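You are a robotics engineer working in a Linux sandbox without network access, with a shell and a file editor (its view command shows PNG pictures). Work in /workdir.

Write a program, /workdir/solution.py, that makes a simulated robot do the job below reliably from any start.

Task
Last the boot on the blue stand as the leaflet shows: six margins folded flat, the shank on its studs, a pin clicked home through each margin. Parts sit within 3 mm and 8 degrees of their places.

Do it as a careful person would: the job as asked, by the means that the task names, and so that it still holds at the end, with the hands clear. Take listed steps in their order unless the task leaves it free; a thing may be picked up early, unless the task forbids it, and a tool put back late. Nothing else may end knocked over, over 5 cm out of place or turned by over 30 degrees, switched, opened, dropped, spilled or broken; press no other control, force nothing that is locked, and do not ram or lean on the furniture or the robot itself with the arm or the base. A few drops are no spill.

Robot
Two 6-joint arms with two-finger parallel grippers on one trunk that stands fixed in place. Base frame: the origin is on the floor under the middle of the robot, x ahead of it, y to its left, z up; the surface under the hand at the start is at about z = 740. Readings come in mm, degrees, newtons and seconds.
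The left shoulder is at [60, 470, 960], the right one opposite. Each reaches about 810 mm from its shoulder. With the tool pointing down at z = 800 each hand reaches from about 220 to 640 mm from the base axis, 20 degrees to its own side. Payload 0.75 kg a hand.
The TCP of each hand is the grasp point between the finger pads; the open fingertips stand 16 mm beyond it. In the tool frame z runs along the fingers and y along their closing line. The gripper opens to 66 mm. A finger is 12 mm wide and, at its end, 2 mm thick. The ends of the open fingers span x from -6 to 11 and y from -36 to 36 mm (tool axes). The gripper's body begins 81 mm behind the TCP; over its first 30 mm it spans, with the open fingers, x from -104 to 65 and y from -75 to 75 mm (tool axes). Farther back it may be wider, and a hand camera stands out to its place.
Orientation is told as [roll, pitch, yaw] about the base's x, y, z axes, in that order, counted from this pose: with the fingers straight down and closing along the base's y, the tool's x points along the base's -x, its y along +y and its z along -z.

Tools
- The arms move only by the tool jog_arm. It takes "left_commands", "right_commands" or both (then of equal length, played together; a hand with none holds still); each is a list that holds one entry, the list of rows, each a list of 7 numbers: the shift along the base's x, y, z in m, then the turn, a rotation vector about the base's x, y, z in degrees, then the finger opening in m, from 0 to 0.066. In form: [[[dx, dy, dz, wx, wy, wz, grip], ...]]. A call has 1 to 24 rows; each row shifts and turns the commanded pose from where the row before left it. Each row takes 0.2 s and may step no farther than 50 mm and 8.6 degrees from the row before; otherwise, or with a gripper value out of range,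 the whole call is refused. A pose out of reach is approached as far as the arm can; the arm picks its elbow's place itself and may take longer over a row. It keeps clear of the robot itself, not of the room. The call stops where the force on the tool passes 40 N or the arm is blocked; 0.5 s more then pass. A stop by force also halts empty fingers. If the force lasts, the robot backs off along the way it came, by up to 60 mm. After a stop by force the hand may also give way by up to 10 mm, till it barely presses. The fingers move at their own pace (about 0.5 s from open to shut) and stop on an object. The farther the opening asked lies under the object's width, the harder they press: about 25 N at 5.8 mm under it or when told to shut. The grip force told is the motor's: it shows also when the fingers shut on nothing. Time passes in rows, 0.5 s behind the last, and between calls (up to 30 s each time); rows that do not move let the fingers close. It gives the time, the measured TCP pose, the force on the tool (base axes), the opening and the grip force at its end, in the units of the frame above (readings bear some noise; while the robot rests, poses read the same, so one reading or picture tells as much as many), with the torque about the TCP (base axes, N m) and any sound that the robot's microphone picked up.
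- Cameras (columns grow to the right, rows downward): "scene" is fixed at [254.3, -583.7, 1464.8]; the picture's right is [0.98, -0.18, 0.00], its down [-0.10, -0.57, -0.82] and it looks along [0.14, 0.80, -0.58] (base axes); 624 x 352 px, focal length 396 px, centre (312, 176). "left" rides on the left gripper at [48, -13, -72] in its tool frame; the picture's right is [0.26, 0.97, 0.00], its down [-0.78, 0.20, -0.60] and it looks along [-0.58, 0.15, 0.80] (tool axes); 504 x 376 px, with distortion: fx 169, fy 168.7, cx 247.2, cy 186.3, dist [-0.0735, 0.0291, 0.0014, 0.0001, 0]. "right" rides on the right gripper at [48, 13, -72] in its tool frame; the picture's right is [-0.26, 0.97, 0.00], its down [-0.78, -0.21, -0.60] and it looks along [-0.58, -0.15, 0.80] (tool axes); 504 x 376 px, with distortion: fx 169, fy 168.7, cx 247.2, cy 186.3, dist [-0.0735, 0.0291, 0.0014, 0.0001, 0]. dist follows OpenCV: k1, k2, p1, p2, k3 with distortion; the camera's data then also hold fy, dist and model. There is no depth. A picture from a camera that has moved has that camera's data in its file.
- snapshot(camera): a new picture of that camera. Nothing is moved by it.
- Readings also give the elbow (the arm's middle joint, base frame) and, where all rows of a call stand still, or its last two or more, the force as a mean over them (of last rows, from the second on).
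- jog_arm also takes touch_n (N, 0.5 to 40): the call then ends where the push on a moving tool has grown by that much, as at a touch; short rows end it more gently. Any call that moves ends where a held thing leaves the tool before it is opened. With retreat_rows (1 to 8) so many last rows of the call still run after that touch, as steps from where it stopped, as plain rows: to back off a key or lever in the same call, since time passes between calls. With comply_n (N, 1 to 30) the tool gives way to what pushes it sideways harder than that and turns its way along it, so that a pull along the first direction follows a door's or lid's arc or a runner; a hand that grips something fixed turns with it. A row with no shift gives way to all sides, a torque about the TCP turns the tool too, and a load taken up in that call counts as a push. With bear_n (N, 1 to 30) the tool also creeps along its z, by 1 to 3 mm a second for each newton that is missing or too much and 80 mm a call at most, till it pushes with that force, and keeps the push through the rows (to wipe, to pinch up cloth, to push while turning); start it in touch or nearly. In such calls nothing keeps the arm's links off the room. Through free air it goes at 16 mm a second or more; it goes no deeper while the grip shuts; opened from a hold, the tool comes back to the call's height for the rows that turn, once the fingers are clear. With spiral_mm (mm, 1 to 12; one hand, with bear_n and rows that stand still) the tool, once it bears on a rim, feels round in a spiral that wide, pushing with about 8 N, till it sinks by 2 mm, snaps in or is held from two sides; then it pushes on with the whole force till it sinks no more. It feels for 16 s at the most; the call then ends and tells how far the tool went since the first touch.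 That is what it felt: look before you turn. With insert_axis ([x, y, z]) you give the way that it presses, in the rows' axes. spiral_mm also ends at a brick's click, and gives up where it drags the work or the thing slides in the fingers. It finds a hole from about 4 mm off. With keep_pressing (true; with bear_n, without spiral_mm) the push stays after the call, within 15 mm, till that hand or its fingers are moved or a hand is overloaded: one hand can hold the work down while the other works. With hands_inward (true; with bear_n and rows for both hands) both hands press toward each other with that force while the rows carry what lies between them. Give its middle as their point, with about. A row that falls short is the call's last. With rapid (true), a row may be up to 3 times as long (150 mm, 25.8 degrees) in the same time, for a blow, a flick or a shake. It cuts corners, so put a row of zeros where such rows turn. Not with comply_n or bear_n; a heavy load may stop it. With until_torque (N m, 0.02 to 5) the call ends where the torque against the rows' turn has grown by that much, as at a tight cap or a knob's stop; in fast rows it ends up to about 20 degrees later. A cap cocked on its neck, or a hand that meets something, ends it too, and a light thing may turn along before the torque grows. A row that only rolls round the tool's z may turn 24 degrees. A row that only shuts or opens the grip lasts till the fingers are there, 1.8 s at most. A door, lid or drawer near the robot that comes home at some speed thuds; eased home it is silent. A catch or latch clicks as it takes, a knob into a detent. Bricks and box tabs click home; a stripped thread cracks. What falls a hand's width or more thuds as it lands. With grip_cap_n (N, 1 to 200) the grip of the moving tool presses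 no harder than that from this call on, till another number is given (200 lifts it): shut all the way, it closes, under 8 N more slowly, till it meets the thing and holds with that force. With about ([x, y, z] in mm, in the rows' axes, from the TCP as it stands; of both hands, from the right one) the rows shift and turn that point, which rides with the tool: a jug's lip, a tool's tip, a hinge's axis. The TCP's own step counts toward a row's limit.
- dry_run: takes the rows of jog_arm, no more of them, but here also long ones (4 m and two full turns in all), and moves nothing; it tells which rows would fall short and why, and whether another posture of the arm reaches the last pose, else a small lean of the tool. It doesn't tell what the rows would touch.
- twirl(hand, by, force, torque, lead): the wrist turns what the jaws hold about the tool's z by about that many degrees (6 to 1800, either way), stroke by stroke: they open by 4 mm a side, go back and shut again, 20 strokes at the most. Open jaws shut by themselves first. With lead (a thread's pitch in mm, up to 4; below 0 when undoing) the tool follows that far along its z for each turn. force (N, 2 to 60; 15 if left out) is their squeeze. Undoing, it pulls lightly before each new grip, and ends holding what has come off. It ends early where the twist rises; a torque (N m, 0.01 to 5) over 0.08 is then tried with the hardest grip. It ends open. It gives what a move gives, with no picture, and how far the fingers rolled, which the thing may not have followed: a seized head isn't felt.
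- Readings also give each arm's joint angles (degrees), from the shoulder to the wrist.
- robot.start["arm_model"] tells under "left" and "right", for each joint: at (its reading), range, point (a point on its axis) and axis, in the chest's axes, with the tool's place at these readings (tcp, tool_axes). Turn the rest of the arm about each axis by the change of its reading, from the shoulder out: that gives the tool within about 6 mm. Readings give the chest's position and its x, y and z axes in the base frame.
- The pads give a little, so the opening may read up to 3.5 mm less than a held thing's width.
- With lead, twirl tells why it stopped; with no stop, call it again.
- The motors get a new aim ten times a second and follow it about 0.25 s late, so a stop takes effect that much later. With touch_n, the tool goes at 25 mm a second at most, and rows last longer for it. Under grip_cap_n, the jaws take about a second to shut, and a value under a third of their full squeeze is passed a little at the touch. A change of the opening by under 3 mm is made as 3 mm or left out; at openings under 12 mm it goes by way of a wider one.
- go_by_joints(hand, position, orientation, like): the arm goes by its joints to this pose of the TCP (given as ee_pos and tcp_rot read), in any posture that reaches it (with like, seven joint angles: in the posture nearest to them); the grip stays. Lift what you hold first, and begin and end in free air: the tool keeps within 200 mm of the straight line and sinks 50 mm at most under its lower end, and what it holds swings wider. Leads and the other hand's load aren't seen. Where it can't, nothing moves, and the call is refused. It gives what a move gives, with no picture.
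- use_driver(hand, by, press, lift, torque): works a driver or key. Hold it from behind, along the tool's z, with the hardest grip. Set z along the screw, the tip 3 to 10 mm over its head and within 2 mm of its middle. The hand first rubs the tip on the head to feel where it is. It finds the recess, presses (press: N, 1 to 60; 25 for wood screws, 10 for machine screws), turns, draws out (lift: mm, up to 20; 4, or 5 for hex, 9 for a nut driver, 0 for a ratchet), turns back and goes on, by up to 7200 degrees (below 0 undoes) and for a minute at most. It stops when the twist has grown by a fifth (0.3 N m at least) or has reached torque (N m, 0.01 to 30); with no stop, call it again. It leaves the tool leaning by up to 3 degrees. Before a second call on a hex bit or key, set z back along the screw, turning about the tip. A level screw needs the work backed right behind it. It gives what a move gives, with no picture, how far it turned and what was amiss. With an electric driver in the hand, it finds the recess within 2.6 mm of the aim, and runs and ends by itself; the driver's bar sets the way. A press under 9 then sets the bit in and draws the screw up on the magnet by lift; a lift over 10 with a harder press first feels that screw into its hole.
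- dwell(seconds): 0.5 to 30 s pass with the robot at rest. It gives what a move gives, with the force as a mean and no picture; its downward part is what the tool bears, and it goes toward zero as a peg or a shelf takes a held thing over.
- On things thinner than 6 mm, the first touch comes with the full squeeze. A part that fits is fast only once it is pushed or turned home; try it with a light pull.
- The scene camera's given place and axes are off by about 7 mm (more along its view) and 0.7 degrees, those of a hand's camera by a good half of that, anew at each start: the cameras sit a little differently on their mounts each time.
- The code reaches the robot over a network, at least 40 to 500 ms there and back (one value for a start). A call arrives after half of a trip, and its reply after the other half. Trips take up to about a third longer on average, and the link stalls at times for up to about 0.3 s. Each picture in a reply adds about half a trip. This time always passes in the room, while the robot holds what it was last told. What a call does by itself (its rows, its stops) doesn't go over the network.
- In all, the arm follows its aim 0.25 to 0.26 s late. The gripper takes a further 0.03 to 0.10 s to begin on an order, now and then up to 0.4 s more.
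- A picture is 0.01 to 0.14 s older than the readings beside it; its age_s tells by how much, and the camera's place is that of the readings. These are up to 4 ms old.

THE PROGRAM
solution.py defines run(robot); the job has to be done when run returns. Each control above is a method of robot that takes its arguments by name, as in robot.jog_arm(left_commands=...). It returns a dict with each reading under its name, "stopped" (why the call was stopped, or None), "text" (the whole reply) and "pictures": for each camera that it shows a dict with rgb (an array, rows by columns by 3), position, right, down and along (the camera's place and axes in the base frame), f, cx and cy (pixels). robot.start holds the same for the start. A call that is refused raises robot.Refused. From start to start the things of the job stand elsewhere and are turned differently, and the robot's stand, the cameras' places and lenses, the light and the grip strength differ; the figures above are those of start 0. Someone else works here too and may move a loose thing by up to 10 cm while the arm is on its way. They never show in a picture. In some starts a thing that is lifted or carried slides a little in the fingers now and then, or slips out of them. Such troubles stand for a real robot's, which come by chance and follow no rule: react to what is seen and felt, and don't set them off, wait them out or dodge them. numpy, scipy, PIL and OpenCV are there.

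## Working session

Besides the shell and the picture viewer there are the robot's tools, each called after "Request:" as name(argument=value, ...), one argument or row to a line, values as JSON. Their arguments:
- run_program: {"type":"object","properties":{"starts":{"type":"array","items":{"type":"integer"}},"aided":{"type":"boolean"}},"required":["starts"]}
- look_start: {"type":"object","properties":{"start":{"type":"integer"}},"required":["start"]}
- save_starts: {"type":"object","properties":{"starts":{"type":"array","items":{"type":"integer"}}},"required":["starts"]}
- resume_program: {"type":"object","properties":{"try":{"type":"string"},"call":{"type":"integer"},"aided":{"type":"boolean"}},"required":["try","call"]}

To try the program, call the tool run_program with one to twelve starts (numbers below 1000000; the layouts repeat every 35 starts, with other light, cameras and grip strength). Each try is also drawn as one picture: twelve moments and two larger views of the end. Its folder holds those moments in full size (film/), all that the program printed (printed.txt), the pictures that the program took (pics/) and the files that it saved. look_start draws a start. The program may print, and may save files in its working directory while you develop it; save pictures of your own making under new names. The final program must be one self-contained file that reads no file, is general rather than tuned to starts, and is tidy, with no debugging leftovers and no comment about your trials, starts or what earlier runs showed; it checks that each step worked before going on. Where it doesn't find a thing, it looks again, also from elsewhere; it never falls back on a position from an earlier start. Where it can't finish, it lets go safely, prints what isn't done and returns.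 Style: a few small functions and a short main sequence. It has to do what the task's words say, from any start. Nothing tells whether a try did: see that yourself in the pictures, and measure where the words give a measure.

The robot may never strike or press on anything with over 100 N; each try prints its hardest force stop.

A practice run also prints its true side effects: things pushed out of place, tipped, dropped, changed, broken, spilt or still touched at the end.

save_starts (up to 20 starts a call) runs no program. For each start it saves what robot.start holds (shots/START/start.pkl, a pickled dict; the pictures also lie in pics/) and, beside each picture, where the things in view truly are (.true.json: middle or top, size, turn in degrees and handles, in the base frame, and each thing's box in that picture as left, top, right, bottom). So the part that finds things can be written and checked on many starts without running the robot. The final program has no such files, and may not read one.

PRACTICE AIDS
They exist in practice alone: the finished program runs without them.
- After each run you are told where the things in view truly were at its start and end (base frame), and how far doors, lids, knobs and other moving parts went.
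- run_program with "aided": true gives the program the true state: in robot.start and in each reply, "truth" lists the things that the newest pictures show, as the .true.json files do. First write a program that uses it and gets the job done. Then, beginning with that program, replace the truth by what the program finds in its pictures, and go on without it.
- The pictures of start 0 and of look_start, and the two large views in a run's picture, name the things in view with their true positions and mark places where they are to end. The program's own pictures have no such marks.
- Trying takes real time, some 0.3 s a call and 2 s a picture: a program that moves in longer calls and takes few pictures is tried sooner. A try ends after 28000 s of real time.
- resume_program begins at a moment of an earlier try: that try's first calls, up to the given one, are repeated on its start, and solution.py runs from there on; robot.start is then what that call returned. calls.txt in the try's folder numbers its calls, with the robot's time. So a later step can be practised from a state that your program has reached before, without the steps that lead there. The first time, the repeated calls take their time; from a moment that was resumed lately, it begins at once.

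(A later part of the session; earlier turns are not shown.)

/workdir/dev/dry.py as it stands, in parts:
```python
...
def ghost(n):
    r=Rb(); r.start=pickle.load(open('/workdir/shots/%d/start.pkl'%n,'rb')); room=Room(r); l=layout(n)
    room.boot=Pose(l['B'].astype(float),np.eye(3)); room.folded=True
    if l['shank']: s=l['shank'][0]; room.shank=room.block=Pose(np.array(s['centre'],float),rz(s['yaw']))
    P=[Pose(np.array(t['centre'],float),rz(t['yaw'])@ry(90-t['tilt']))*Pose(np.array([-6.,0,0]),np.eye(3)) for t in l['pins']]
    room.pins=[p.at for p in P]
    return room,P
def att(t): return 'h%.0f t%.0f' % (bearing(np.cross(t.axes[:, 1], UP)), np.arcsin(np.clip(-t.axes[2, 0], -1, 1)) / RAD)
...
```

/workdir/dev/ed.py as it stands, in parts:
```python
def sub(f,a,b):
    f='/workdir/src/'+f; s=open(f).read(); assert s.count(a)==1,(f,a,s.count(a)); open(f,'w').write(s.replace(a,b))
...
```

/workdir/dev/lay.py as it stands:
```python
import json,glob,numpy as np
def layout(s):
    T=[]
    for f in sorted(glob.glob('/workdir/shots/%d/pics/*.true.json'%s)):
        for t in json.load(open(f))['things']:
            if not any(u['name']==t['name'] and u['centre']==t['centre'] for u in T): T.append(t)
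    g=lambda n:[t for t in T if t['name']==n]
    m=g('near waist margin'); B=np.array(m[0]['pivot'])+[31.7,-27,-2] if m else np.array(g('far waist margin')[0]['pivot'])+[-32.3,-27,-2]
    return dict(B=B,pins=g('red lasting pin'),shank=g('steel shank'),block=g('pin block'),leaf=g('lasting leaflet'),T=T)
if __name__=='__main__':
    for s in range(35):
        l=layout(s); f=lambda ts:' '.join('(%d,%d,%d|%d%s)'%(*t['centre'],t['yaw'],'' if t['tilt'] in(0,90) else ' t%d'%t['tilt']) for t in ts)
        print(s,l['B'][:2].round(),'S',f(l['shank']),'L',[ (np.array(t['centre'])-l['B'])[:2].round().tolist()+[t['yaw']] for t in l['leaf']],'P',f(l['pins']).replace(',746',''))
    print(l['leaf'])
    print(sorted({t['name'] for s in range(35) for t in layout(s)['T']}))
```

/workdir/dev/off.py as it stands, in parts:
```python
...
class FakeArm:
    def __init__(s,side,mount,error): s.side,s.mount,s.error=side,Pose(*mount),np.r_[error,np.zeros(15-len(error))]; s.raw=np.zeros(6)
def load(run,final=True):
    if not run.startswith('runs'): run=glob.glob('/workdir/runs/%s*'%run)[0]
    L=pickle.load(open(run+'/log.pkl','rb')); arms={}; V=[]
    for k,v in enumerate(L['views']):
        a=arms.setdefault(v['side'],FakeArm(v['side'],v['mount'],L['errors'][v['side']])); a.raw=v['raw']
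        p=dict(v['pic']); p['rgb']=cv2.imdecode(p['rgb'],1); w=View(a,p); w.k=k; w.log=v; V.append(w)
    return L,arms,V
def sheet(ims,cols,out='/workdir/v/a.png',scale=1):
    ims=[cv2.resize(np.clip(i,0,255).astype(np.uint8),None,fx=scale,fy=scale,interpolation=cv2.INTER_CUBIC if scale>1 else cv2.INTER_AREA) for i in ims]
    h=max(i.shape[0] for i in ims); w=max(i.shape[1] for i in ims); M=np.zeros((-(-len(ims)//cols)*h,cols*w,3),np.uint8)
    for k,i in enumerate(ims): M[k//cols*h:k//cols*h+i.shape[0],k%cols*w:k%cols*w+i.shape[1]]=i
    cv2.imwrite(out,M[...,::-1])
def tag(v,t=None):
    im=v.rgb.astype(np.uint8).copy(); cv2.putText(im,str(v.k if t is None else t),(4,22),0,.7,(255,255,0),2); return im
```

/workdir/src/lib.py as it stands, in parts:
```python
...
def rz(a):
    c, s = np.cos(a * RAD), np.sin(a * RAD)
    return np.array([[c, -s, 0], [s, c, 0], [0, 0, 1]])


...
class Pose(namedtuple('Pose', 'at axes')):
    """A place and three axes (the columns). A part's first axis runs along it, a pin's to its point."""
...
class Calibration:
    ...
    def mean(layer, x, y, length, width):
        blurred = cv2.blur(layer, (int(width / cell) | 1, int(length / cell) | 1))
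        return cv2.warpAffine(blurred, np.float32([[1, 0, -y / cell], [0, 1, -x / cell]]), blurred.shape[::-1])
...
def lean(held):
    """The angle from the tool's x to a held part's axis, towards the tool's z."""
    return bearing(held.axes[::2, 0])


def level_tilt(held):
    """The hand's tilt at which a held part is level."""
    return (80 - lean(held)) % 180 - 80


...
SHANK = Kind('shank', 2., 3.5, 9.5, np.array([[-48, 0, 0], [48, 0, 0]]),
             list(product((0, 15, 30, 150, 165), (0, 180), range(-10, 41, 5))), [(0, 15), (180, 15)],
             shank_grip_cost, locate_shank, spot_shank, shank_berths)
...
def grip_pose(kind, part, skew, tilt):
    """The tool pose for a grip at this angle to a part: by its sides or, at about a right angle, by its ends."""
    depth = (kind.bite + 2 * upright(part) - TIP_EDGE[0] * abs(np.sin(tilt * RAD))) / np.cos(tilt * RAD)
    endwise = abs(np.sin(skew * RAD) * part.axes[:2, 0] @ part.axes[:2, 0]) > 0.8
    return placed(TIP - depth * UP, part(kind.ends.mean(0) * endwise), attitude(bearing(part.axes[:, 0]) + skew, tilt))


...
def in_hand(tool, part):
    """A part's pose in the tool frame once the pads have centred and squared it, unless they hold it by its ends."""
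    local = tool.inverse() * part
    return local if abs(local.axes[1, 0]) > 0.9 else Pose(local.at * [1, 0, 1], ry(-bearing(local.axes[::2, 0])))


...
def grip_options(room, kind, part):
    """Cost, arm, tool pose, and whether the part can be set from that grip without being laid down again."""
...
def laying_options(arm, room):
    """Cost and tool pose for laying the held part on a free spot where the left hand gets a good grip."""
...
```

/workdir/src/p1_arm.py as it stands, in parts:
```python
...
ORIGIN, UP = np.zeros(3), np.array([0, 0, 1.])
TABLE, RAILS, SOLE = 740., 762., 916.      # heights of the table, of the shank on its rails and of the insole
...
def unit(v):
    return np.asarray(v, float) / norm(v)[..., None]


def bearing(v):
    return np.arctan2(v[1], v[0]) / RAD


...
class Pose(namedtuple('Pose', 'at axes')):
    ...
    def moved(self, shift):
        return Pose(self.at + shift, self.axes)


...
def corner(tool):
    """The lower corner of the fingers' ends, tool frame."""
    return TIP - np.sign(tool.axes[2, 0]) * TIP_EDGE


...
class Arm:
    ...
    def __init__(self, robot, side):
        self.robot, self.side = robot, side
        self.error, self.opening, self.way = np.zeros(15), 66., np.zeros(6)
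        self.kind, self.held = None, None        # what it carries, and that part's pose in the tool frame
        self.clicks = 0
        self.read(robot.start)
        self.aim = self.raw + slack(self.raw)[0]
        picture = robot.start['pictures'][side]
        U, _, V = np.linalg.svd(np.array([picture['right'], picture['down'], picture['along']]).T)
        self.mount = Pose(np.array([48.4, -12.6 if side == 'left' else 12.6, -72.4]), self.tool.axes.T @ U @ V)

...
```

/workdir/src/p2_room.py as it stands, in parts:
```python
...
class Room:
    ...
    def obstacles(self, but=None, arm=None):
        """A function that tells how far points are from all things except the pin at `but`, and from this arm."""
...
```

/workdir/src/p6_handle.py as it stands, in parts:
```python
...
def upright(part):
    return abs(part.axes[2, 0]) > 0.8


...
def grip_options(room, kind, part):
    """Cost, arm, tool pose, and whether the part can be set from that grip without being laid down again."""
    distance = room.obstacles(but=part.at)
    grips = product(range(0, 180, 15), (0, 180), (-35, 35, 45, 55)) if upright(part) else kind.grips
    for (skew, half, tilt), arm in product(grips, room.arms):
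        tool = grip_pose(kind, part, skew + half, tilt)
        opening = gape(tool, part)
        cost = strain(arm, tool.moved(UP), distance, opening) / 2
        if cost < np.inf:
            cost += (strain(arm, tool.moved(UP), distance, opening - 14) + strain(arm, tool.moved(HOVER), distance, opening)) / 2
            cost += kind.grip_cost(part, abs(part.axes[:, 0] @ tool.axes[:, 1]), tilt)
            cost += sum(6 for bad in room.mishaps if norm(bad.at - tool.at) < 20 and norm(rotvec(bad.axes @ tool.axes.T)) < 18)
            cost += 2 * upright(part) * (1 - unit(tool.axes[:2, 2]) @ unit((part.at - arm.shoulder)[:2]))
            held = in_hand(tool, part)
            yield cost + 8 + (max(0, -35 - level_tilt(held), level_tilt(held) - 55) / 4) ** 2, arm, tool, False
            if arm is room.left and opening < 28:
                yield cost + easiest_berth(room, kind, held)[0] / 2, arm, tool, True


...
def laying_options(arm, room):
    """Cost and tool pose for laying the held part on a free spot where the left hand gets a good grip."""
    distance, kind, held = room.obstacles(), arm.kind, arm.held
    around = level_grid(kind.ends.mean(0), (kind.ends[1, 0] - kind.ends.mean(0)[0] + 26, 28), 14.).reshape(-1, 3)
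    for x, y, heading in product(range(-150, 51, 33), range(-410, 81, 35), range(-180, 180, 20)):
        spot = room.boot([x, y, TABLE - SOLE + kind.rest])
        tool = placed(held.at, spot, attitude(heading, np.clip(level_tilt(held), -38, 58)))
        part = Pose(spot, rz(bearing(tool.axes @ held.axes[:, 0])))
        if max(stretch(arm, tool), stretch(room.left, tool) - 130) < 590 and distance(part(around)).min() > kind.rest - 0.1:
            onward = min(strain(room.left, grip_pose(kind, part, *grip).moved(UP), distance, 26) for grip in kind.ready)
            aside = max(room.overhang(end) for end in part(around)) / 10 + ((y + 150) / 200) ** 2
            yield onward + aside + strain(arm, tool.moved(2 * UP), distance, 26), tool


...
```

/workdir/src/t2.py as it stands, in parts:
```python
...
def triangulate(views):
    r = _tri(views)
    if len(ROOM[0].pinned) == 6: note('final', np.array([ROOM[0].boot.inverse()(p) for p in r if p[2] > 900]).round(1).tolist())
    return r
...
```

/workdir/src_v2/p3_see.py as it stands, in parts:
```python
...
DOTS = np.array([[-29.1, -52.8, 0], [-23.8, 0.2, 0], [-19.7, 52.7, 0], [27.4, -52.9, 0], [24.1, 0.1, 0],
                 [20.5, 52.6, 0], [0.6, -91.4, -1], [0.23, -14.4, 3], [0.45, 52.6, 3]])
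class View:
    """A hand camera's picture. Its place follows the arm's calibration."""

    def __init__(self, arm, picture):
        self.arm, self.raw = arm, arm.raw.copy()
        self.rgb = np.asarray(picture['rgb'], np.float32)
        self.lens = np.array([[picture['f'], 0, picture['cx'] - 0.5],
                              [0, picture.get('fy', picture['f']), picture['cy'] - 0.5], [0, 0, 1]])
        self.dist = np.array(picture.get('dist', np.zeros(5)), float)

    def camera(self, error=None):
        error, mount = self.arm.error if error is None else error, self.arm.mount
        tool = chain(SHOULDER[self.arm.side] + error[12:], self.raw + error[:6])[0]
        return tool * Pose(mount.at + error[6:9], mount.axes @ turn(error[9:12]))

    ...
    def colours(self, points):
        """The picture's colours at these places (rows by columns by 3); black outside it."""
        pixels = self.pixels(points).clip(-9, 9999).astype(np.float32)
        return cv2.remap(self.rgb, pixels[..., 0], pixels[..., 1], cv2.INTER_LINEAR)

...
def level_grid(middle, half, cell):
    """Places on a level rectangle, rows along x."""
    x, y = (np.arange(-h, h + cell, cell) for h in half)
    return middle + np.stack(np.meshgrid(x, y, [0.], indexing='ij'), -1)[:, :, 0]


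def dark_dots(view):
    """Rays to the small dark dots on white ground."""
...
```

View /workdir/v/b.png

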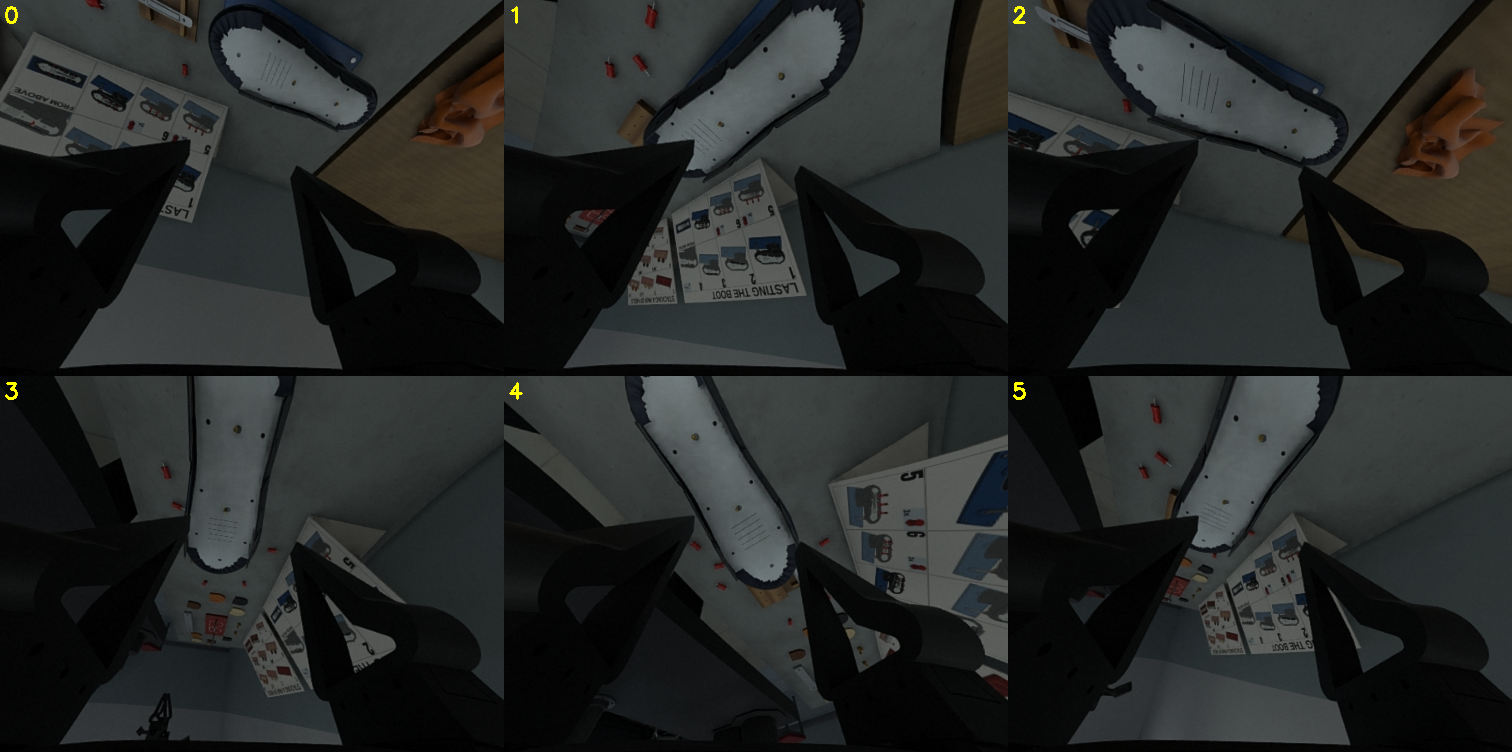

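```bash
cd /workdir/dev && cat > ex.py <<'E'
from off import *
import os
for r in sorted(glob.glob('/workdir/runs/0[12]*')):
    if not os.path.exists(r+'/log.pkl') or int(r.split('/')[-1][:3])<17: continue
    try: L,arms,V=load(r.split('/')[-1])
    except Exception as e: print(r,e); continue
    s=''
    for side in ('left','right'):
        W=[v for v in V if v.arm.side==side]
        if not W: continue
        P=np.array([np.percentile(v.rgb.mean(2)[:200],[50,90,99]) for v in W])
        s+=' | %s n%d p50 %s p99 %s first %s cast %s'%(side[0],len(W),np.percentile(P[:,0],[10,50,90]).round(),np.percentile(P[:,2],[0,10,50,90]).round(),P[0].round(),(lambda c:(c/c.mean()).round(2))(np.mean([np.median(v.rgb[:200].reshape(-1,3),0) for v in W],0)))
    print(r[-12:],s)
for n in sorted(map(int,os.listdir('/workdir/shots'))):
    st=pickle.load(open('/workdir/shots/%d/start.pkl'%n,'rb'))
    print(n,[np.percentile(np.asarray(st['pictures'][c]['rgb']).mean(2)[:200],[50,90,99]).round().tolist() for c in ('left','right','scene')])
E
python ex.py
```

```text
/017_start38  | l n84 p50 [120. 140. 158.] p99 [159. 181. 242. 253.] first [134. 197. 252.] cast [0.96 1.03 1.01] | r n40 p50 [137. 151. 161.] p99 [168. 174. 225. 243.] first [161. 182. 208.] cast [1.01 1.02 0.98]
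/017_start45  | l n26 p50 [115. 139. 158.] p99 [176. 193. 246. 255.] first [132. 218. 255.] cast [1.01 1.01 0.98] | r n10 p50 [131. 144. 150.] p99 [161. 167. 195. 231.] first [143. 170. 182.] cast [1.   0.99 1.  ]
/017_start56  | l n92 p50 [ 93. 114. 134.] p99 [132. 149. 194. 251.] first [117. 201. 242.] cast [1.02 1.01 0.97] | r n24 p50 [108. 116. 126.] p99 [153. 165. 195. 210.] first [116. 147. 184.] cast [0.99 1.   1.01]
/018_start35  | l n116 p50 [ 88. 107. 122.] p99 [131. 144. 188. 240.] first [108. 185. 234.] cast [1.   1.02 0.98] | r n39 p50 [109. 124. 133.] p99 [141. 151. 179. 208.] first [131. 151. 168.] cast [0.97 1.01 1.02]
/018_start38  | l n69 p50 [115. 133. 150.] p99 [157. 175. 213. 251.] first [133. 195. 252.] cast [0.95 1.03 1.02] | r n28 p50 [137. 145. 159.] p99 [159. 168. 188. 240.] first [149. 171. 195.] cast [1.01 1.02 0.97]
/018_start45  | l n55 p50 [113. 127. 156.] p99 [153. 185. 248. 255.] first [132. 217. 255.] cast [1.   1.01 0.99] | r n24 p50 [122. 138. 156.] p99 [146. 159. 204. 230.] first [158. 185. 202.] cast [1.01 0.99 1.  ]
/018_start56  | l n61 p50 [ 95. 116. 132.] p99 [123. 152. 195. 251.] first [117. 201. 242.] cast [1.02 1.01 0.98] | r n11 p50 [102. 111. 128.] p99 [149. 150. 187. 209.] first [102. 132. 166.] cast [0.99 1.   1.01]
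/020_start39  | l n65 p50 [110. 121. 140.] p99 [148. 166. 217. 253.] first [124. 191. 254.] cast [1.02 1.03 0.95] | r n25 p50 [104. 119. 128.] p99 [137. 145. 177. 204.] first [129. 151. 178.] cast [1.05 1.02 0.93]
/020_start52  | l n99 p50 [ 73.  94. 114.] p99 [103. 136. 206. 226.] first [ 95. 143. 223.] cast [1.04 0.99 0.97] | r n41 p50 [102. 112. 123.] p99 [125. 152. 170. 182.] first [126. 147. 168.] cast [0.93 1.   1.07]
/020_start60  | l n60 p50 [ 90. 108. 134.] p99 [145. 161. 222. 251.] first [122. 220. 248.] cast [0.99 1.   1.  ] | r n31 p50 [110. 128. 140.] p99 [158. 166. 179. 216.] first [129. 154. 192.] cast [1.   1.01 0.99]
/020_start67  | l n65 p50 [ 82.  96. 113.] p99 [119. 126. 191. 218.] first [ 96. 145. 210.] cast [0.98 1.01 1.01] | r n28 p50 [104. 116. 130.] p99 [138. 140. 163. 190.] first [129. 149. 179.] cast [1.01 0.99 1.  ]
/021_start36  | l n130 p50 [ 84. 100. 117.] p99 [121. 131. 158. 216.] first [104. 141. 204.] cast [1.03 1.   0.97] | r n38 p50 [ 88. 113. 121.] p99 [125. 133. 152. 189.] first [109. 129. 143.] cast [1.01 1.02 0.97]
/021_start49  | l n58 p50 [109. 134. 158.] p99 [166. 171. 231. 255.] first [141. 244. 255.] cast [0.98 1.   1.01] | r n17 p50 [104. 137. 157.] p99 [162. 170. 186. 229.] first [144. 177. 192.] cast [0.99 1.   1.01]
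/021_start62  | l n89 p50 [100. 110. 123.] p99 [123. 159. 201. 240.] first [111. 187. 236.] cast [0.94 1.   1.06] | r n36 p50 [114. 129. 142.] p99 [140. 153. 190. 225.] first [145. 163. 191.] cast [0.92 1.   1.08]
/021_start87  | l n180 p50 [ 84.  98. 121.] p99 [125. 139. 185. 239.] first [104. 148. 237.] cast [0.99 1.01 1.  ] | r n63 p50 [100. 116. 126.] p99 [123. 145. 176. 197.] first [133. 150. 177.] cast [0.94 1.01 1.06]
/022_start42  | l n73 p50 [ 92. 103. 119.] p99 [122. 141. 201. 228.] first [109. 133. 202.] cast [1.05 1.02 0.93] | r n27 p50 [ 88. 104. 112.] p99 [115. 129. 172. 192.] first [108. 136. 160.] cast [0.98 1.02 1.01]
/022_start47  | l n78 p50 [ 98. 120. 148.] p99 [147. 163. 208. 253.] first [117. 208. 247.] cast [1.02 1.01 0.96] | r n25 p50 [127. 145. 162.] p99 [166. 171. 196. 216.] first [148. 172. 217.] cast [1.06 1.01 0.93]
/022_start63  | l n89 p50 [ 86. 103. 122.] p99 [130. 149. 197. 232.] first [102. 178. 235.] cast [0.97 1.01 1.02] | r n34 p50 [ 96. 118. 132.] p99 [138. 146. 198. 222.] first [142. 181. 197.] cast [0.99 1.01 1.01]
/022_start64  | l n114 p50 [ 88. 105. 124.] p99 [131. 147. 198. 246.] first [105. 186. 220.] cast [0.98 1.01 1.01] | r n27 p50 [133. 150. 162.] p99 [168. 185. 245. 255.] first [149. 180. 227.] cast [0.99 1.02 0.99]
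/023_start64  | l n20 p50 [ 98. 110. 125.] p99 [144. 152. 216. 249.] first [105. 186. 220.] cast [1.   1.01 0.99] | r n12 p50 [ 80. 138. 153.] p99 [169. 181. 227. 254.] first [149. 180. 227.] cast [1.02 1.02 0.96]
/024_start64  | l n22 p50 [ 76. 108. 124.] p99 [130. 145. 212. 249.] first [105. 186. 221.] cast [1.   1.01 0.98] | r n11 p50 [124. 140. 154.] p99 [167. 182. 225. 248.] first [150. 180. 227.] cast [1.01 1.02 0.98]
/025_start64  | l n26 p50 [102. 112. 126.] p99 [138. 143. 196. 249.] first [105. 186. 220.] cast [0.99 1.01 1.  ] | r n10 p50 [126. 142. 155.] p99 [169. 181. 226. 248.] first [149. 180. 226.] cast [1.01 1.02 0.98]
/026_start64  | l n28 p50 [ 66. 105. 123.] p99 [145. 152. 216. 251.] first [105. 186. 220.] cast [1.04 1.02 0.95] | r n10 p50 [126. 143. 156.] p99 [170. 181. 226. 250.] first [149. 180. 226.] cast [1.   1.02 0.98]
/027_start64  | l n31 p50 [ 85. 105. 123.] p99 [130. 134. 155. 249.] first [105. 186. 220.] cast [1.   1.02 0.98] | r n11 p50 [123. 139. 154.] p99 [169. 182. 226. 249.] first [149. 180. 227.] cast [1.01 1.02 0.98]
/028_start72  | l n123 p50 [100. 118. 134.] p99 [143. 162. 218. 252.] first [117. 178. 250.] cast [0.99 1.   1.01] | r n73 p50 [101. 122. 138.] p99 [146. 155. 195. 215.] first [132. 154. 178.] cast [0.95 1.   1.04]
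/028_start75  | l n56 p50 [ 77.  88. 100.] p99 [108. 125. 179. 210.] first [ 98. 149. 218.] cast [0.99 1.   1.01] | r n25 p50 [ 85. 102. 111.] p99 [122. 124. 152. 179.] first [111. 140. 158.] cast [1.01 1.   0.99]
/028_start76  | l n57 p50 [ 93. 104. 112.] p99 [125. 147. 185. 232.] first [108. 189. 228.] cast [0.92 1.01 1.07] | r n36 p50 [ 90. 112. 126.] p99 [139. 164. 187. 207.] first [127. 158. 181.] cast [0.9 1.  1.1]
/028_start78  | l n68 p50 [105. 122. 137.] p99 [142. 170. 218. 239.] first [113. 185. 226.] cast [1.03 1.02 0.96] | r n31 p50 [116. 132. 144.] p99 [166. 178. 209. 235.] first [140. 176. 194.] cast [0.96 1.03 1.  ]
/028_start79  | l n22 p50 [ 90. 107. 127.] p99 [127. 148. 220. 250.] first [104. 172. 226.] cast [1.03 1.   0.98] | r n10 p50 [109. 112. 127.] p99 [141. 149. 158. 186.] first [111. 143. 157.] cast [0.98 1.   1.01]
/028_start81  | l n72 p50 [ 89. 101. 114.] p99 [122. 151. 196. 236.] first [103. 158. 222.] cast [1.   1.02 0.99] | r n27 p50 [ 97. 120. 136.] p99 [140. 155. 191. 216.] first [143. 167. 191.] cast [0.95 1.02 1.02]
/028_start83  | l n54 p50 [50. 54. 59.] p99 [ 87.  94. 110. 117.] first [ 51.  82. 107.] cast [1.   1.04 0.96]
/028_start85  | l n55 p50 [109. 127. 150.] p99 [156. 181. 234. 250.] first [118. 180. 241.] cast [0.9  1.01 1.09] | r n33 p50 [112. 144. 167.] p99 [181. 187. 227. 247.] first [165. 223. 249.] cast [1.03 0.97 1.  ]
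/028_start86  | l n53 p50 [ 71.  93. 111.] p99 [111. 127. 187. 224.] first [ 93. 173. 227.] cast [1.06 1.   0.94] | r n20 p50 [101. 111. 128.] p99 [139. 144. 158. 196.] first [119. 139. 168.] cast [1.01 1.   0.99]
/028_start99  | l n97 p50 [ 98. 112. 128.] p99 [138. 148. 201. 239.] first [119. 196. 222.] cast [1.02 0.99 0.99] | r n23 p50 [103. 119. 131.] p99 [140. 155. 201. 214.] first [116. 142. 175.] cast [0.92 1.   1.08]
0 [[119.0, 170.0, 235.0], [100.0, 132.0, 160.0], [117.0, 191.0, 231.0]]
1 [[125.0, 149.0, 187.0], [130.0, 165.0, 178.0], [113.0, 187.0, 199.0]]
2 [[106.0, 132.0, 140.0], [115.0, 150.0, 161.0], [125.0, 188.0, 214.0]]
3 [[113.0, 151.0, 178.0], [111.0, 150.0, 183.0], [152.0, 221.0, 241.0]]
4 [[117.0, 168.0, 178.0], [117.0, 146.0, 173.0], [95.0, 148.0, 200.0]]
5 [[119.0, 175.0, 183.0], [124.0, 158.0, 170.0], [117.0, 172.0, 221.0]]
6 [[107.0, 153.0, 167.0], [129.0, 157.0, 183.0], [121.0, 160.0, 218.0]]
7 [[114.0, 154.0, 160.0], [87.0, 136.0, 147.0], [109.0, 190.0, 208.0]]
8 [[111.0, 148.0, 159.0], [145.0, 193.0, 234.0], [134.0, 203.0, 242.0]]
9 [[103.0, 145.0, 217.0], [89.0, 132.0, 198.0], [109.0, 177.0, 213.0]]
10 [[106.0, 176.0, 185.0], [79.0, 167.0, 181.0], [121.0, 211.0, 246.0]]
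11 [[117.0, 158.0, 166.0], [140.0, 164.0, 204.0], [122.0, 199.0, 226.0]]
12 [[97.0, 126.0, 192.0], [111.0, 142.0, 179.0], [124.0, 159.0, 212.0]]
13 [[121.0, 148.0, 230.0], [114.0, 142.0, 173.0], [102.0, 176.0, 201.0]]
14 [[120.0, 152.0, 235.0], [127.0, 166.0, 247.0], [124.0, 181.0, 230.0]]
15 [[121.0, 185.0, 198.0], [121.0, 162.0, 188.0], [118.0, 183.0, 235.0]]
16 [[117.0, 157.0, 201.0], [150.0, 176.0, 255.0], [131.0, 216.0, 237.0]]
17 [[88.0, 147.0, 165.0], [102.0, 134.0, 154.0], [114.0, 182.0, 204.0]]
18 [[110.0, 127.0, 148.0], [129.0, 148.0, 184.0], [126.0, 200.0, 217.0]]
19 [[89.0, 132.0, 140.0], [112.0, 150.0, 164.0], [142.0, 191.0, 241.0]]
20 [[101.0, 140.0, 162.0], [107.0, 154.0, 171.0], [105.0, 154.0, 209.0]]
21 [[133.0, 159.0, 248.0], [107.0, 142.0, 232.0], [103.0, 168.0, 186.0]]
22 [[100.0, 133.0, 211.0], [99.0, 124.0, 158.0], [111.0, 193.0, 222.0]]
23 [[124.0, 164.0, 186.0], [127.0, 150.0, 166.0], [135.0, 205.0, 239.0]]
24 [[67.0, 133.0, 146.0], [67.0, 127.0, 136.0], [109.0, 154.0, 201.0]]
25 [[101.0, 122.0, 191.0], [102.0, 147.0, 155.0], [95.0, 150.0, 180.0]]
26 [[119.0, 165.0, 236.0], [111.0, 140.0, 167.0], [118.0, 185.0, 214.0]]
27 [[97.0, 137.0, 186.0], [129.0, 149.0, 216.0], [120.0, 192.0, 216.0]]
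28 [[105.0, 161.0, 174.0], [116.0, 165.0, 186.0], [146.0, 211.0, 255.0]]
29 [[104.0, 126.0, 200.0], [109.0, 137.0, 213.0], [88.0, 197.0, 224.0]]
30 [[108.0, 147.0, 153.0], [115.0, 143.0, 152.0], [114.0, 198.0, 215.0]]
31 [[117.0, 144.0, 226.0], [97.0, 120.0, 155.0], [134.0, 186.0, 241.0]]
32 [[106.0, 148.0, 229.0], [130.0, 159.0, 169.0], [87.0, 174.0, 205.0]]
33 [[99.0, 132.0, 160.0], [111.0, 138.0, 165.0], [128.0, 184.0, 201.0]]
34 [[112.0, 149.0, 228.0], [120.0, 146.0, 240.0], [111.0, 216.0, 249.0]]
35 [[110.0, 146.0, 221.0], [126.0, 147.0, 170.0], [107.0, 184.0, 211.0]]
36 [[104.0, 132.0, 210.0], [95.0, 132.0, 144.0], [88.0, 142.0, 189.0]]
37 [[101.0, 154.0, 165.0], [137.0, 172.0, 221.0], [100.0, 182.0, 209.0]]
38 [[116.0, 165.0, 174.0], [127.0, 179.0, 191.0], [135.0, 194.0, 248.0]]
39 [[118.0, 159.0, 168.0], [119.0, 143.0, 161.0], [121.0, 196.0, 221.0]]
```

Request:
save_starts(
  starts=[200,201,202,203,204,205,206,207,208,209,210,211,212,213,214,215,216,217,218,219],
)

```text
shots/200: start.pkl, pics/000_scene.true.json, pics/000_right.true.json, pics/000_left.true.json
shots/201: start.pkl, pics/000_scene.true.json, pics/000_right.true.json, pics/000_left.true.json
shots/202: start.pkl, pics/000_scene.true.json, pics/000_right.true.json, pics/000_left.true.json
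shots/203: start.pkl, pics/000_scene.true.json, pics/000_right.true.json, pics/000_left.true.json
shots/204: start.pkl, pics/000_scene.true.json, pics/000_right.true.json, pics/000_left.true.json
shots/205: start.pkl, pics/000_scene.true.json, pics/000_right.true.json, pics/000_left.true.json
shots/206: start.pkl, pics/000_scene.true.json, pics/000_right.true.json, pics/000_left.true.json
shots/207: start.pkl, pics/000_scene.true.json, pics/000_right.true.json, pics/000_left.true.json
shots/208: start.pkl, pics/000_scene.true.json, pics/000_right.true.json, pics/000_left.true.json
shots/209: start.pkl, pics/000_scene.true.json, pics/000_right.true.json, pics/000_left.true.json
shots/210: start.pkl, pics/000_scene.true.json, pics/000_right.true.json, pics/000_left.true.json
shots/211: start.pkl, pics/000_scene.true.json, pics/000_right.true.json, pics/000_left.true.json
shots/212: start.pkl, pics/000_scene.true.json, pics/000_right.true.json, pics/000_left.true.json
shots/213: start.pkl, pics/000_scene.true.json, pics/000_right.true.json, pics/000_left.true.json
shots/214: start.pkl, pics/000_scene.true.json, pics/000_right.true.json, pics/000_left.true.json
shots/215: start.pkl, pics/000_scene.true.json, pics/000_right.true.json, pics/000_left.true.json
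shots/216: start.pkl, pics/000_scene.true.json, pics/000_right.true.json, pics/000_left.true.json
shots/217: start.pkl, pics/000_scene.true.json, pics/000_right.true.json, pics/000_left.true.json
shots/218: start.pkl, pics/000_scene.true.json, pics/000_right.true.json, pics/000_left.true.json
shots/219: start.pkl, pics/000_scene.true.json, pics/000_right.true.json, pics/000_left.true.json
```

```bash
cd /workdir && grep '^\[' runs/028_start79/printed.txt | cut -c1-260 | head -24; python dev/lay.py | cut -c1-220 | head -35
```

```text
[46 111s] cheapest cost 16.4 (the right camera gets no view)
[57 140s] calibrate [-0.96  0.07 -0.42  2.99  2.02  0.73 -3.39  4.83  6.08 -0.16  0.13  0.09 -2.   -2.28 -1.31] [-0.41 -0.09 -0.28  1.44  0.97  5.58  2.59 -0.75  0.63 -0.1   0.2   0.44 -3.69 -1.4  -0.93] boot [406.1 273.9 916. ] y0 e0
[57 140s]   best_shank 10 1.01 [448.6  34.  762. ] y-87 e0
[57 140s]   best_shank 10 0.65 [453.2  29.8 742. ] y-81 e0
[57 140s]   best_shank 10 0.54 [388.8 299.  921. ] y-87 e0
[57 140s] survey v26 shank [448.6  34.  762. ] y-87 e0 pins [[516.0, -33.0, 746.0], [415.0, 70.0, 753.0], [305.0, 135.0, 746.0], [269.0, 54.0, 746.0], [327.0, 259.0, 746.0], [265.0, -37.0, 745.0]]
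[65 166s]   touch left [919.0, 918.7]
[76 186s]   touch left [918.7, 917.6, 917.6]
[86 204s]   touch left [918.9, 918.8]
[91 215s] fold_side v27 [74.1, 0.6, 76.6, 74.5, -0.0, -0.0]
[99 234s]   touch left [918.2, 918.0]
[111 254s]   touch left [921.0, 918.3, 918.2]
[121 272s]   touch left [919.1, 918.9]
[126 282s] fold_side v28 [0.8, 0.6, -0.0, -0.0, -0.0, -0.0]
[132 302s]   best_shank 2 2.38 [450.6  33.  762. ] y-89 e0
[132 302s]   best_shank 2 2.83 [450.6  33.  761. ] y-90 e0
[132 302s] locate_shank v30 [450.6  33.  761. ] y-90 e0 TRUE [456.0, 33.0, 762.0] y-90.0 t0
[132 302s] cheapest cost nan (no hand gets a grip on the shank)
[135 311s]   best_shank 1 2.87 [450.1  33.5 761. ] y-90 e0
[135 311s] spot_shank v31 by [-0.5 -0.5  0. ]
[155 340s] take left h-90 t-0 w12.0 held [2.  0.  6.1] a-180 TRUE [456.0, 33.0, 762.0] y-90.0 t0
[155 340s]   TROUBLE in cheapest there is no free spot on the table
[159 348s]   TROUBLE in cheapest there is no free spot on the table
[163 356s]   TROUBLE in cheapest there is no free spot on the table
0 [463. 274.] S (493,30,762|-90) L [] P (311,7|82) (574,115|-91) (383,-58|104) (324,117|-60) (454,-105|-177) (297,186|150)
1 [463. 274.] S (400,52,762|-68) L [] P (528,-72|35) (402,-85|10) (443,55|11) (560,86|72) (325,104|66)
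2 [463. 174.] S (475,-90,762|-87) L [] P (407,48,750|-144 t105) (286,0|-175) (445,-209|-38) (517,-198|174) (539,-56|-90)
3 [463. 174.] S (493,-70,762|-90) L [] P (341,-69|-125) (371,76|164) (288,126|-6) (383,-195|23) (310,-169|146) (481,-193|19)
4 [463. 224.] S (493,-20,762|-90) L [] P (356,155|66) (409,109,751|-180 t110) (346,8|-81) (589,-49|-121) (291,-65|150) (550,-133|-33)
5 [463. 174.] S (493,-70,762|-90) L [] P (477,14,750|-97 t106) (355,57|-36) (370,107|81) (569,-103|90) (478,-181|-116) (402,-227|95)
6 [463. 174.] S (477,-110,762|-100) L [] P (537,-150|179) (301,117|-9) (568,-149|-91) (562,-59|24)
7 [513. 224.] S (543,-20,762|-90) L [] P (425,85|159) (505,37,750|152 t108) (582,-171|27) (402,-119|-115) (338,94|-78) (466,-105|-136)
8 [463. 174.] S  L [] P (279,-31|91) (318,-103|-103) (374,-154|-37) (577,-124|44) (527,-166|-125)
9 [413. 274.] S (456,33,762|-90) L [] P (312,140|80) (265,-36|165) (420,64,752|162) (525,-29|-36) (270,52|-163) (333,264|89)
10 [463. 174.] S (493,-70,762|-90) L [] P (292,126|-141) (402,-150|13) (392,-212|13) (360,-92|-36) (380,72|-153) (582,-56|104)
11 [463. 174.] S (493,-70,762|-90) L [] P (586,-40|105) (555,-92|-63) (375,70|138) (313,22|9) (306,-105|174) (535,-200|-178)
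12 [413. 224.] S (443,-20,762|-90) L [] P (289,163|158) (514,-17|94) (301,-75|-44) (288,69|20) (418,38,747|110 t93) (318,-177|-125)
13 [413. 274.] S (443,30,762|-90) L [] P (265,95|114) (281,214|103) (302,140|-18) (363,-125|73) (487,-93|105) (536,67|6)
14 [413. 224.] S (455,-21,762|-89) L [] P (485,66|-85) (377,66,750|-67 t106) (254,-23|-87) (531,87|-133) (293,144|48) (311,-116|-155)
15 [463. 224.] S (469,-16,762|-89) L [] P (434,-166|-65) (534,-54|65) (547,-157|55) (537,45|14) (364,161|-122) (547,9|22)
16 [413. 224.] S (478,6,762|-91) L [] P (418,-135|178) (285,-35|-175) (295,2|151) (392,-85|134) (256,185|82) (332,-146|-107)
17 [513. 224.] S (543,-20,762|-90) L [] P (356,180|-88) (583,60|-174) (496,-178|-78) (509,-59,752|171) (492,10,764|173) (467,-123|179)
18 [463. 174.] S (493,-70,762|-90) L [] P (561,-187|-151) (500,-169|62) (300,41|-180) (348,60|-13) (337,-53|63)
19 [513. 224.] S (547,-5,762|-83) L [] P (384,-32|30) (455,-128|-17) (644,73|100) (364,5|-5) (510,22,752|15) (350,205|-112)
20 [463. 174.] S (493,-70,762|-90) L [] P (312,-218|-108) (546,-3|87) (330,-36|-3) (343,11|-79) (471,-198|80) (300,-151|-41)
21 [413. 324.] S (443,80,762|-90) L [] P (466,-50|123) (271,30|-81) (326,216|-178) (265,216|-160) (450,-3|20) (415,-51|-112)
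22 [413. 224.] S (443,-20,762|-90) L [] P (328,175|153) (534,-42|-12) (329,-134|121) (273,-54|-108)
23 [513. 224.] S (543,-20,762|-90) L [] P (387,13|1) (522,-109|15) (392,126|16) (344,-113|21) (505,9,752|-174) (411,-110|-161)
24 [463. 174.] S (493,-70,762|-90) L [] P (579,-30|-88) (376,90|14) (525,-78,751|-30 t112) (555,-149|-50) (421,-202|-106) (328,-112|100)
25 [413. 224.] S (443,-20,762|-90) L [] P (399,37,747|15 t93) (363,-136|-159) (268,-78|-54) (487,-135|120) (298,111|109) (270,195|91)
26 [463. 324.] S (512,93,762|-93) L [] P (286,134|28) (343,233|-5) (347,90|37) (495,-51|-59) (561,-65|-78) (412,3|-34)
27 [463. 174.] S (479,-68,762|-86) L [] P (359,42|-134) (581,-87|163) (495,-179|18) (443,-95,752|1) (383,147|-63) (318,0|138)
28 [463. 224.] S (493,-20,762|-90) L [] P (641,188|139) (579,-53|180) (293,-52|-97) (458,11,752|-27) (309,31|5)
29 [413. 324.] S (443,80,762|-90) L [] P (423,4|140) (281,90|82) (535,-8|118) (340,49,764|38 t1) (291,146|63)
30 [463. 174.] S (493,-70,762|-90) L [] P (543,-98|-132) (447,-198|66) (338,31|-106) (405,49|173) (334,-196|-138) (301,-46|-18)
31 [413. 224.] S (445,-36,762|-92) L [] P (303,-21|-30) (484,63|-125) (330,52|154) (516,-65|114) (516,1|55) (285,101|113)
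32 [463. 174.] S (493,-70,762|-90) L [] P (500,-203|-87) (384,76|63) (290,50|-156) (375,129|46) (565,-50|121) (336,-186|16)
33 [463. 174.] S (509,-44,762|-92) L [] P (415,-202|70) (314,11|-17) (323,-156|-141) (485,-174|-39) (566,-137|68)
34 [413.  24.] S (443,-220,762|-90) L [] P (320,-29|-4) (557,-107|103) (337,-307|-9) (275,-134|-155) (340,-135|63) (551,-248|35)
```

```bash
cd /workdir/dev && cat > ex2.py <<'E'
from off import *
import os
ims=[]
for n in range(200,220):
    st=pickle.load(open('/workdir/shots/%d/start.pkl'%n,'rb'))
    print(n,[np.percentile(np.asarray(st['pictures'][c]['rgb']).mean(2)[:200],[50,90,99]).round().tolist() for c in ('left','right','scene')])
    ims.append(np.asarray(st['pictures']['left']['rgb']))
sheet(ims,5,scale=0.6)
E
python ex2.py; cat > r7.py <<'E'
from dry import *
for n in map(int,sys.argv[1:]):
    room,P=ghost(n)
    if not room.shank: continue
    out=[]
    for arm,sk in ((room.left,0),(room.right,0)):
        tool=grip_pose(SHANK,room.shank,sk,10); arm.kind,arm.held=SHANK,in_hand(tool,room.shank)
        O=list(laying_options(arm,room)); F=[o for o in O if o[0]<np.inf]; arm.held=None
        out.append('%s %d/%d %s'%(arm.side,len(F),len(O),'%.0f'%min(o[0] for o in F) if F else '-'))
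    print(n,out)
E
python r7.py 9 0 2 13 17 21 26
```

```text
200 [[117.0, 145.0, 218.0], [89.0, 140.0, 191.0], [99.0, 170.0, 194.0]]
201 [[100.0, 135.0, 208.0], [104.0, 141.0, 168.0], [109.0, 178.0, 199.0]]
202 [[117.0, 156.0, 200.0], [123.0, 142.0, 213.0], [124.0, 187.0, 217.0]]
203 [[121.0, 161.0, 207.0], [135.0, 168.0, 190.0], [118.0, 185.0, 212.0]]
204 [[98.0, 128.0, 191.0], [115.0, 139.0, 214.0], [113.0, 158.0, 205.0]]
205 [[107.0, 176.0, 186.0], [93.0, 139.0, 149.0], [92.0, 169.0, 194.0]]
206 [[102.0, 147.0, 180.0], [118.0, 145.0, 220.0], [112.0, 194.0, 211.0]]
207 [[111.0, 158.0, 167.0], [118.0, 147.0, 174.0], [120.0, 192.0, 216.0]]
208 [[82.0, 124.0, 130.0], [107.0, 125.0, 180.0], [111.0, 160.0, 188.0]]
209 [[134.0, 169.0, 246.0], [143.0, 181.0, 247.0], [146.0, 238.0, 255.0]]
210 [[104.0, 126.0, 179.0], [114.0, 145.0, 168.0], [116.0, 166.0, 217.0]]
211 [[106.0, 147.0, 217.0], [113.0, 157.0, 171.0], [122.0, 175.0, 225.0]]
212 [[104.0, 138.0, 165.0], [90.0, 127.0, 158.0], [110.0, 179.0, 205.0]]
213 [[97.0, 142.0, 150.0], [114.0, 143.0, 202.0], [112.0, 194.0, 213.0]]
214 [[95.0, 150.0, 158.0], [103.0, 134.0, 153.0], [112.0, 190.0, 219.0]]
215 [[96.0, 131.0, 140.0], [98.0, 116.0, 149.0], [109.0, 161.0, 212.0]]
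216 [[97.0, 145.0, 155.0], [118.0, 162.0, 175.0], [107.0, 156.0, 210.0]]
217 [[107.0, 157.0, 166.0], [116.0, 185.0, 196.0], [131.0, 209.0, 242.0]]
218 [[98.0, 156.0, 166.0], [101.0, 173.0, 198.0], [114.0, 186.0, 219.0]]
219 [[132.0, 151.0, 239.0], [108.0, 149.0, 242.0], [103.0, 165.0, 193.0]]
9 ['left 77/110 5', 'right 20/115 8']
0 ['left 73/101 4', 'right 20/35 10']
2 ['left 130/166 3', 'right 21/45 5']
13 ['left 79/111 4', 'right 57/90 3']
17 ['left 105/129 2', 'right 31/76 5']
21 ['left 100/149 4', 'right 58/67 3']
26 ['left 126/156 3', 'right 79/102 3']
```

View /workdir/v/a.png

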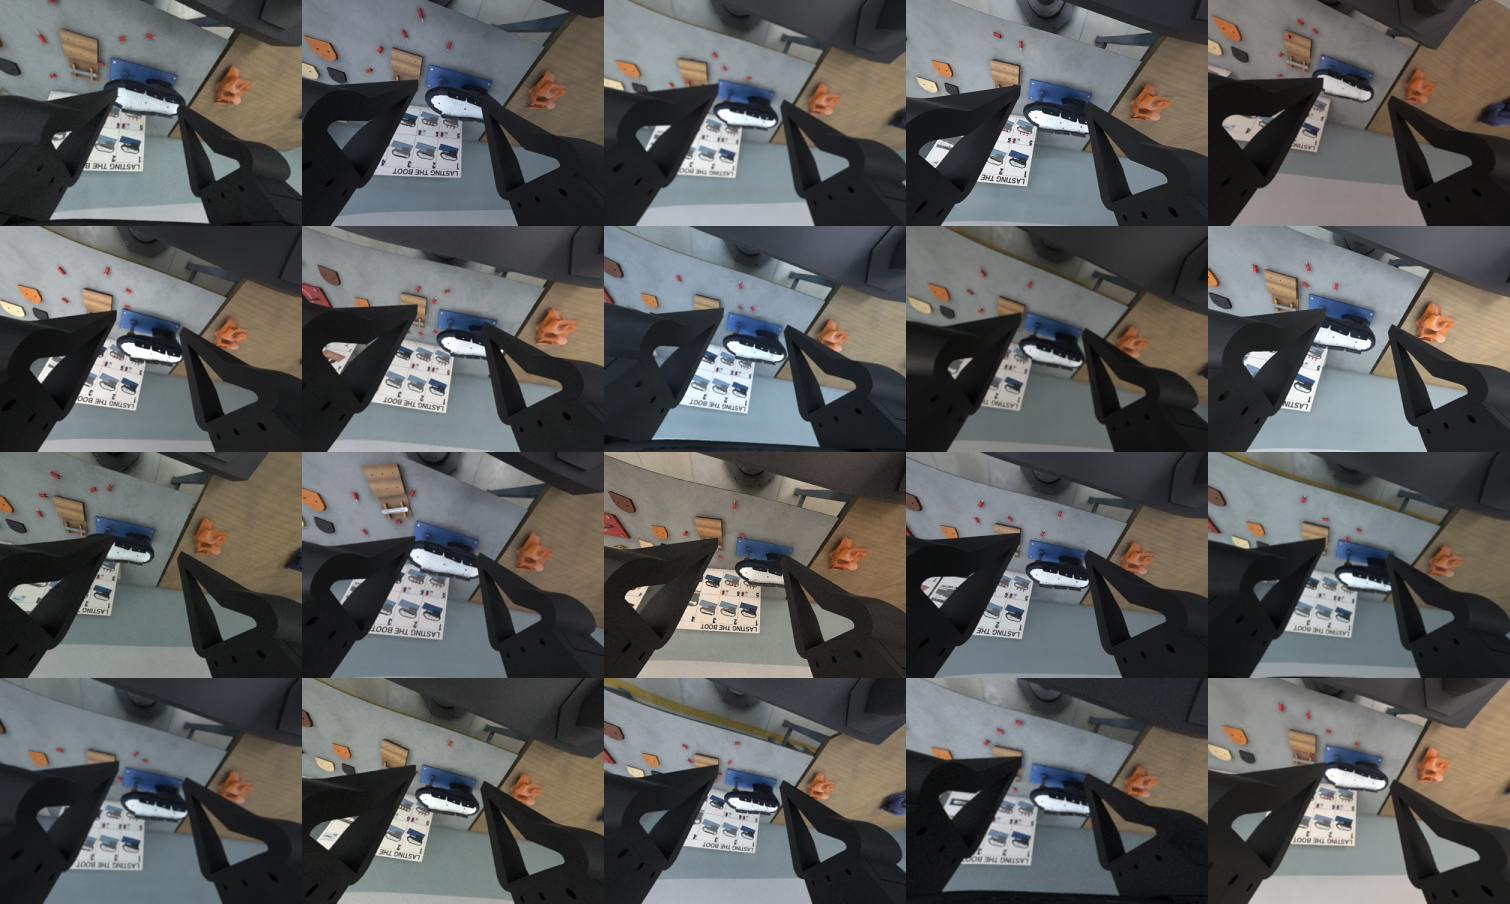

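```bash
cd /workdir/dev && cat > r8.py <<'E'
from dry import *
room,P=ghost(9)
room.boot=Pose(np.array([406.1,273.9,916]),np.eye(3)); room.block=room.shank=Pose(np.array([448.6,34,762]),rz(-87))
room.pins=list(np.array([[516.0, -33.0, 746.0], [415.0, 70.0, 753.0], [305.0, 135.0, 746.0], [269.0, 54.0, 746.0], [327.0, 259.0, 746.0], [265.0, -37.0, 745.0]]))
part=Pose(np.array([450.6,33,761]),rz(-90))
O=list(grip_options(room,SHANK,part))
for o in sorted([o for o in O if o[0]==o[0]],key=lambda o:o[0])[:5]: print(round(o[0],1),o[1].side,att(o[2]),o[3])
arm=room.left; tool=grip_pose(SHANK,part,0,0); print(att(tool)); arm.kind,arm.held=SHANK,in_hand(tool,part); print(arm.held,lean(arm.held),level_tilt(arm.held))
O=list(laying_options(arm,room)); print(len(O),sorted(o[0] for o in O)[:5])
d=room.obstacles(); print(d(np.array([[300,-100,742.]])))
E
python r8.py
```

```text
1.1 left h-90 t20 True
2.1 left h-90 t15 True
2.2 left h-90 t25 True
2.2 left h-75 t20 True
2.8 left h-75 t15 True
h-90 t-0
Pose(at=array([ 3.4,  0. , 12.5]), axes=array([[-1.,  0., -0.],
       [ 0.,  1.,  0.],
       [ 0.,  0., -1.]])) 180.0 0.0
106 [np.float64(5.7054845463558195), np.float64(6.296356935672176), np.float64(7.1005868906847285), np.float64(7.7044578810851645), np.float64(7.777381513527902)]
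[2.]/workdir/src/lib.py:53: RuntimeWarning: invalid value encountered in divide
  return np.asarray(v, float) / norm(v)[..., None]
```

```bash
cd /workdir/dev && cat > e1.py <<'E'
from ed import *
sub('p3_see.py','''    """A hand camera's picture. Its place follows the arm's calibration."""

    def __init__(self, arm, picture):
        self.arm, self.raw = arm, arm.raw.copy()
        self.rgb = np.asarray(picture['rgb'], np.float32)
''','''    """A hand camera's picture, scaled so that the table is a middle grey. Its place follows the arm's calibration."""

    def __init__(self, arm, picture):
        self.arm, self.raw, rgb = arm, arm.raw.copy(), np.asarray(picture['rgb'], np.float32)
        arm.greys.append(np.median(rgb[:len(rgb) // 2], (0, 1)))
        self.rgb = np.float32(rgb * 115 / np.median(arm.greys, 0).clip(1))
''')
sub('p1_arm.py',"        self.clicks = 0\n","        self.clicks, self.greys = 0, []          # the clicks heard, the middle colours of its pictures\n")
sub('p6_handle.py',"""            cost += 2 * upright(part) * (1 - unit(tool.axes[:2, 2]) @ unit((part.at - arm.shoulder)[:2]))
""","""            cost += 2 - 2 * unit(tool.axes[:2, 2]) @ unit((part.at - arm.shoulder)[:2]) if upright(part) else 0
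""")
sub('p6_handle.py',"""        part = Pose(spot, rz(bearing(tool.axes @ held.axes[:, 0])))
        if max(""","""        tool = tool.moved(max(0, TABLE - tool(corner(tool))[2]) * UP)
        part = Pose(spot, rz(bearing(tool.axes @ held.axes[:, 0])))
        if max(""")
E
python e1.py; sed -i 's/; s.raw=np.zeros(6)/; s.raw=np.zeros(6); s.greys=[]/' off.py; cd ..; ./mk.sh src/t2.py; cd dev; cat > ex3.py <<'E'
from off import *
for run in ('028_start83','028_start76','028_start85','028_start86','028_start75'):
    L,arms,V=load(run)
    print(run,[len(dark_dots(v)) for v in V[1:11]],[np.median(a.greys,0) for a in arms.values()])
    if 'boot' in L and run!='028_start83':
        class R: pass
        room=R(); room.boot=Pose(*L['boot'])
        W=[v for v in V if 'boot_views' in v.log['by']]
        print([[round(float(((p[..., :2].mean(2) - p[..., 2]) / (p.mean(2) + 30)).max()),2) for p in [v.colours(level_grid(room.boot(s + 2 * UP), (1.5, 1.5), 0.5)) for s in DOTS[7:]]] for v in W])
        print(len(triangulate(V[11:27])),len(triangulate(V[-3:])))
L,arms,V=load('028_start83'); sheet([tag(v) for v in V[1:5]],2,scale=1.4)
E
python ex3.py
```

```text
028_start83 [48, 18, 57, 24, 38, 32, 15, 47, 26, 44] [array([55., 57., 55.], dtype=float32)]
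028_start76 [37, 23, 59, 29, 51, 27, 15, 9, 31, 39] [array([ 96., 107., 114.], dtype=float32), array([101. , 113.5, 119.5], dtype=float32)]
[[0.42, 0.48], [0.46, 0.47], [0.41, 0.51], [0.38, 0.52], [0.5, 0.46], [0.49, 0.57]]
14 6
028_start85 [55, 28, 54, 16, 44, 27, 8, 8, 20, 34] [array([113., 128., 141.], dtype=float32), array([150., 143., 144.], dtype=float32)]
[[0.18, 0.46], [0.3, 0.41], [0.33, 0.42], [0.21, 0.48], [0.37, 0.39], [0.36, 0.48]]
7 6
028_start86 [38, 19, 54, 18, 34, 28, 9, 9, 14, 29] [array([102.,  93.,  84.], dtype=float32), array([112.5, 113. , 112. ], dtype=float32)]
[[0.39, 0.45], [0.47, 0.45], [0.39, 0.49], [0.31, 0.44], [0.46, 0.37], [0.35, 0.53]]
11 6
028_start75 [34, 22, 45, 19, 29, 31, 11, 11, 19, 28] [array([89. , 90.5, 92.5], dtype=float32), array([103., 100., 103.], dtype=float32)]
[[0.35, 0.53], [0.44, 0.49], [0.41, 0.52], [0.31, 0.52], [0.49, 0.51], [0.4, 0.61]]
8 6
```

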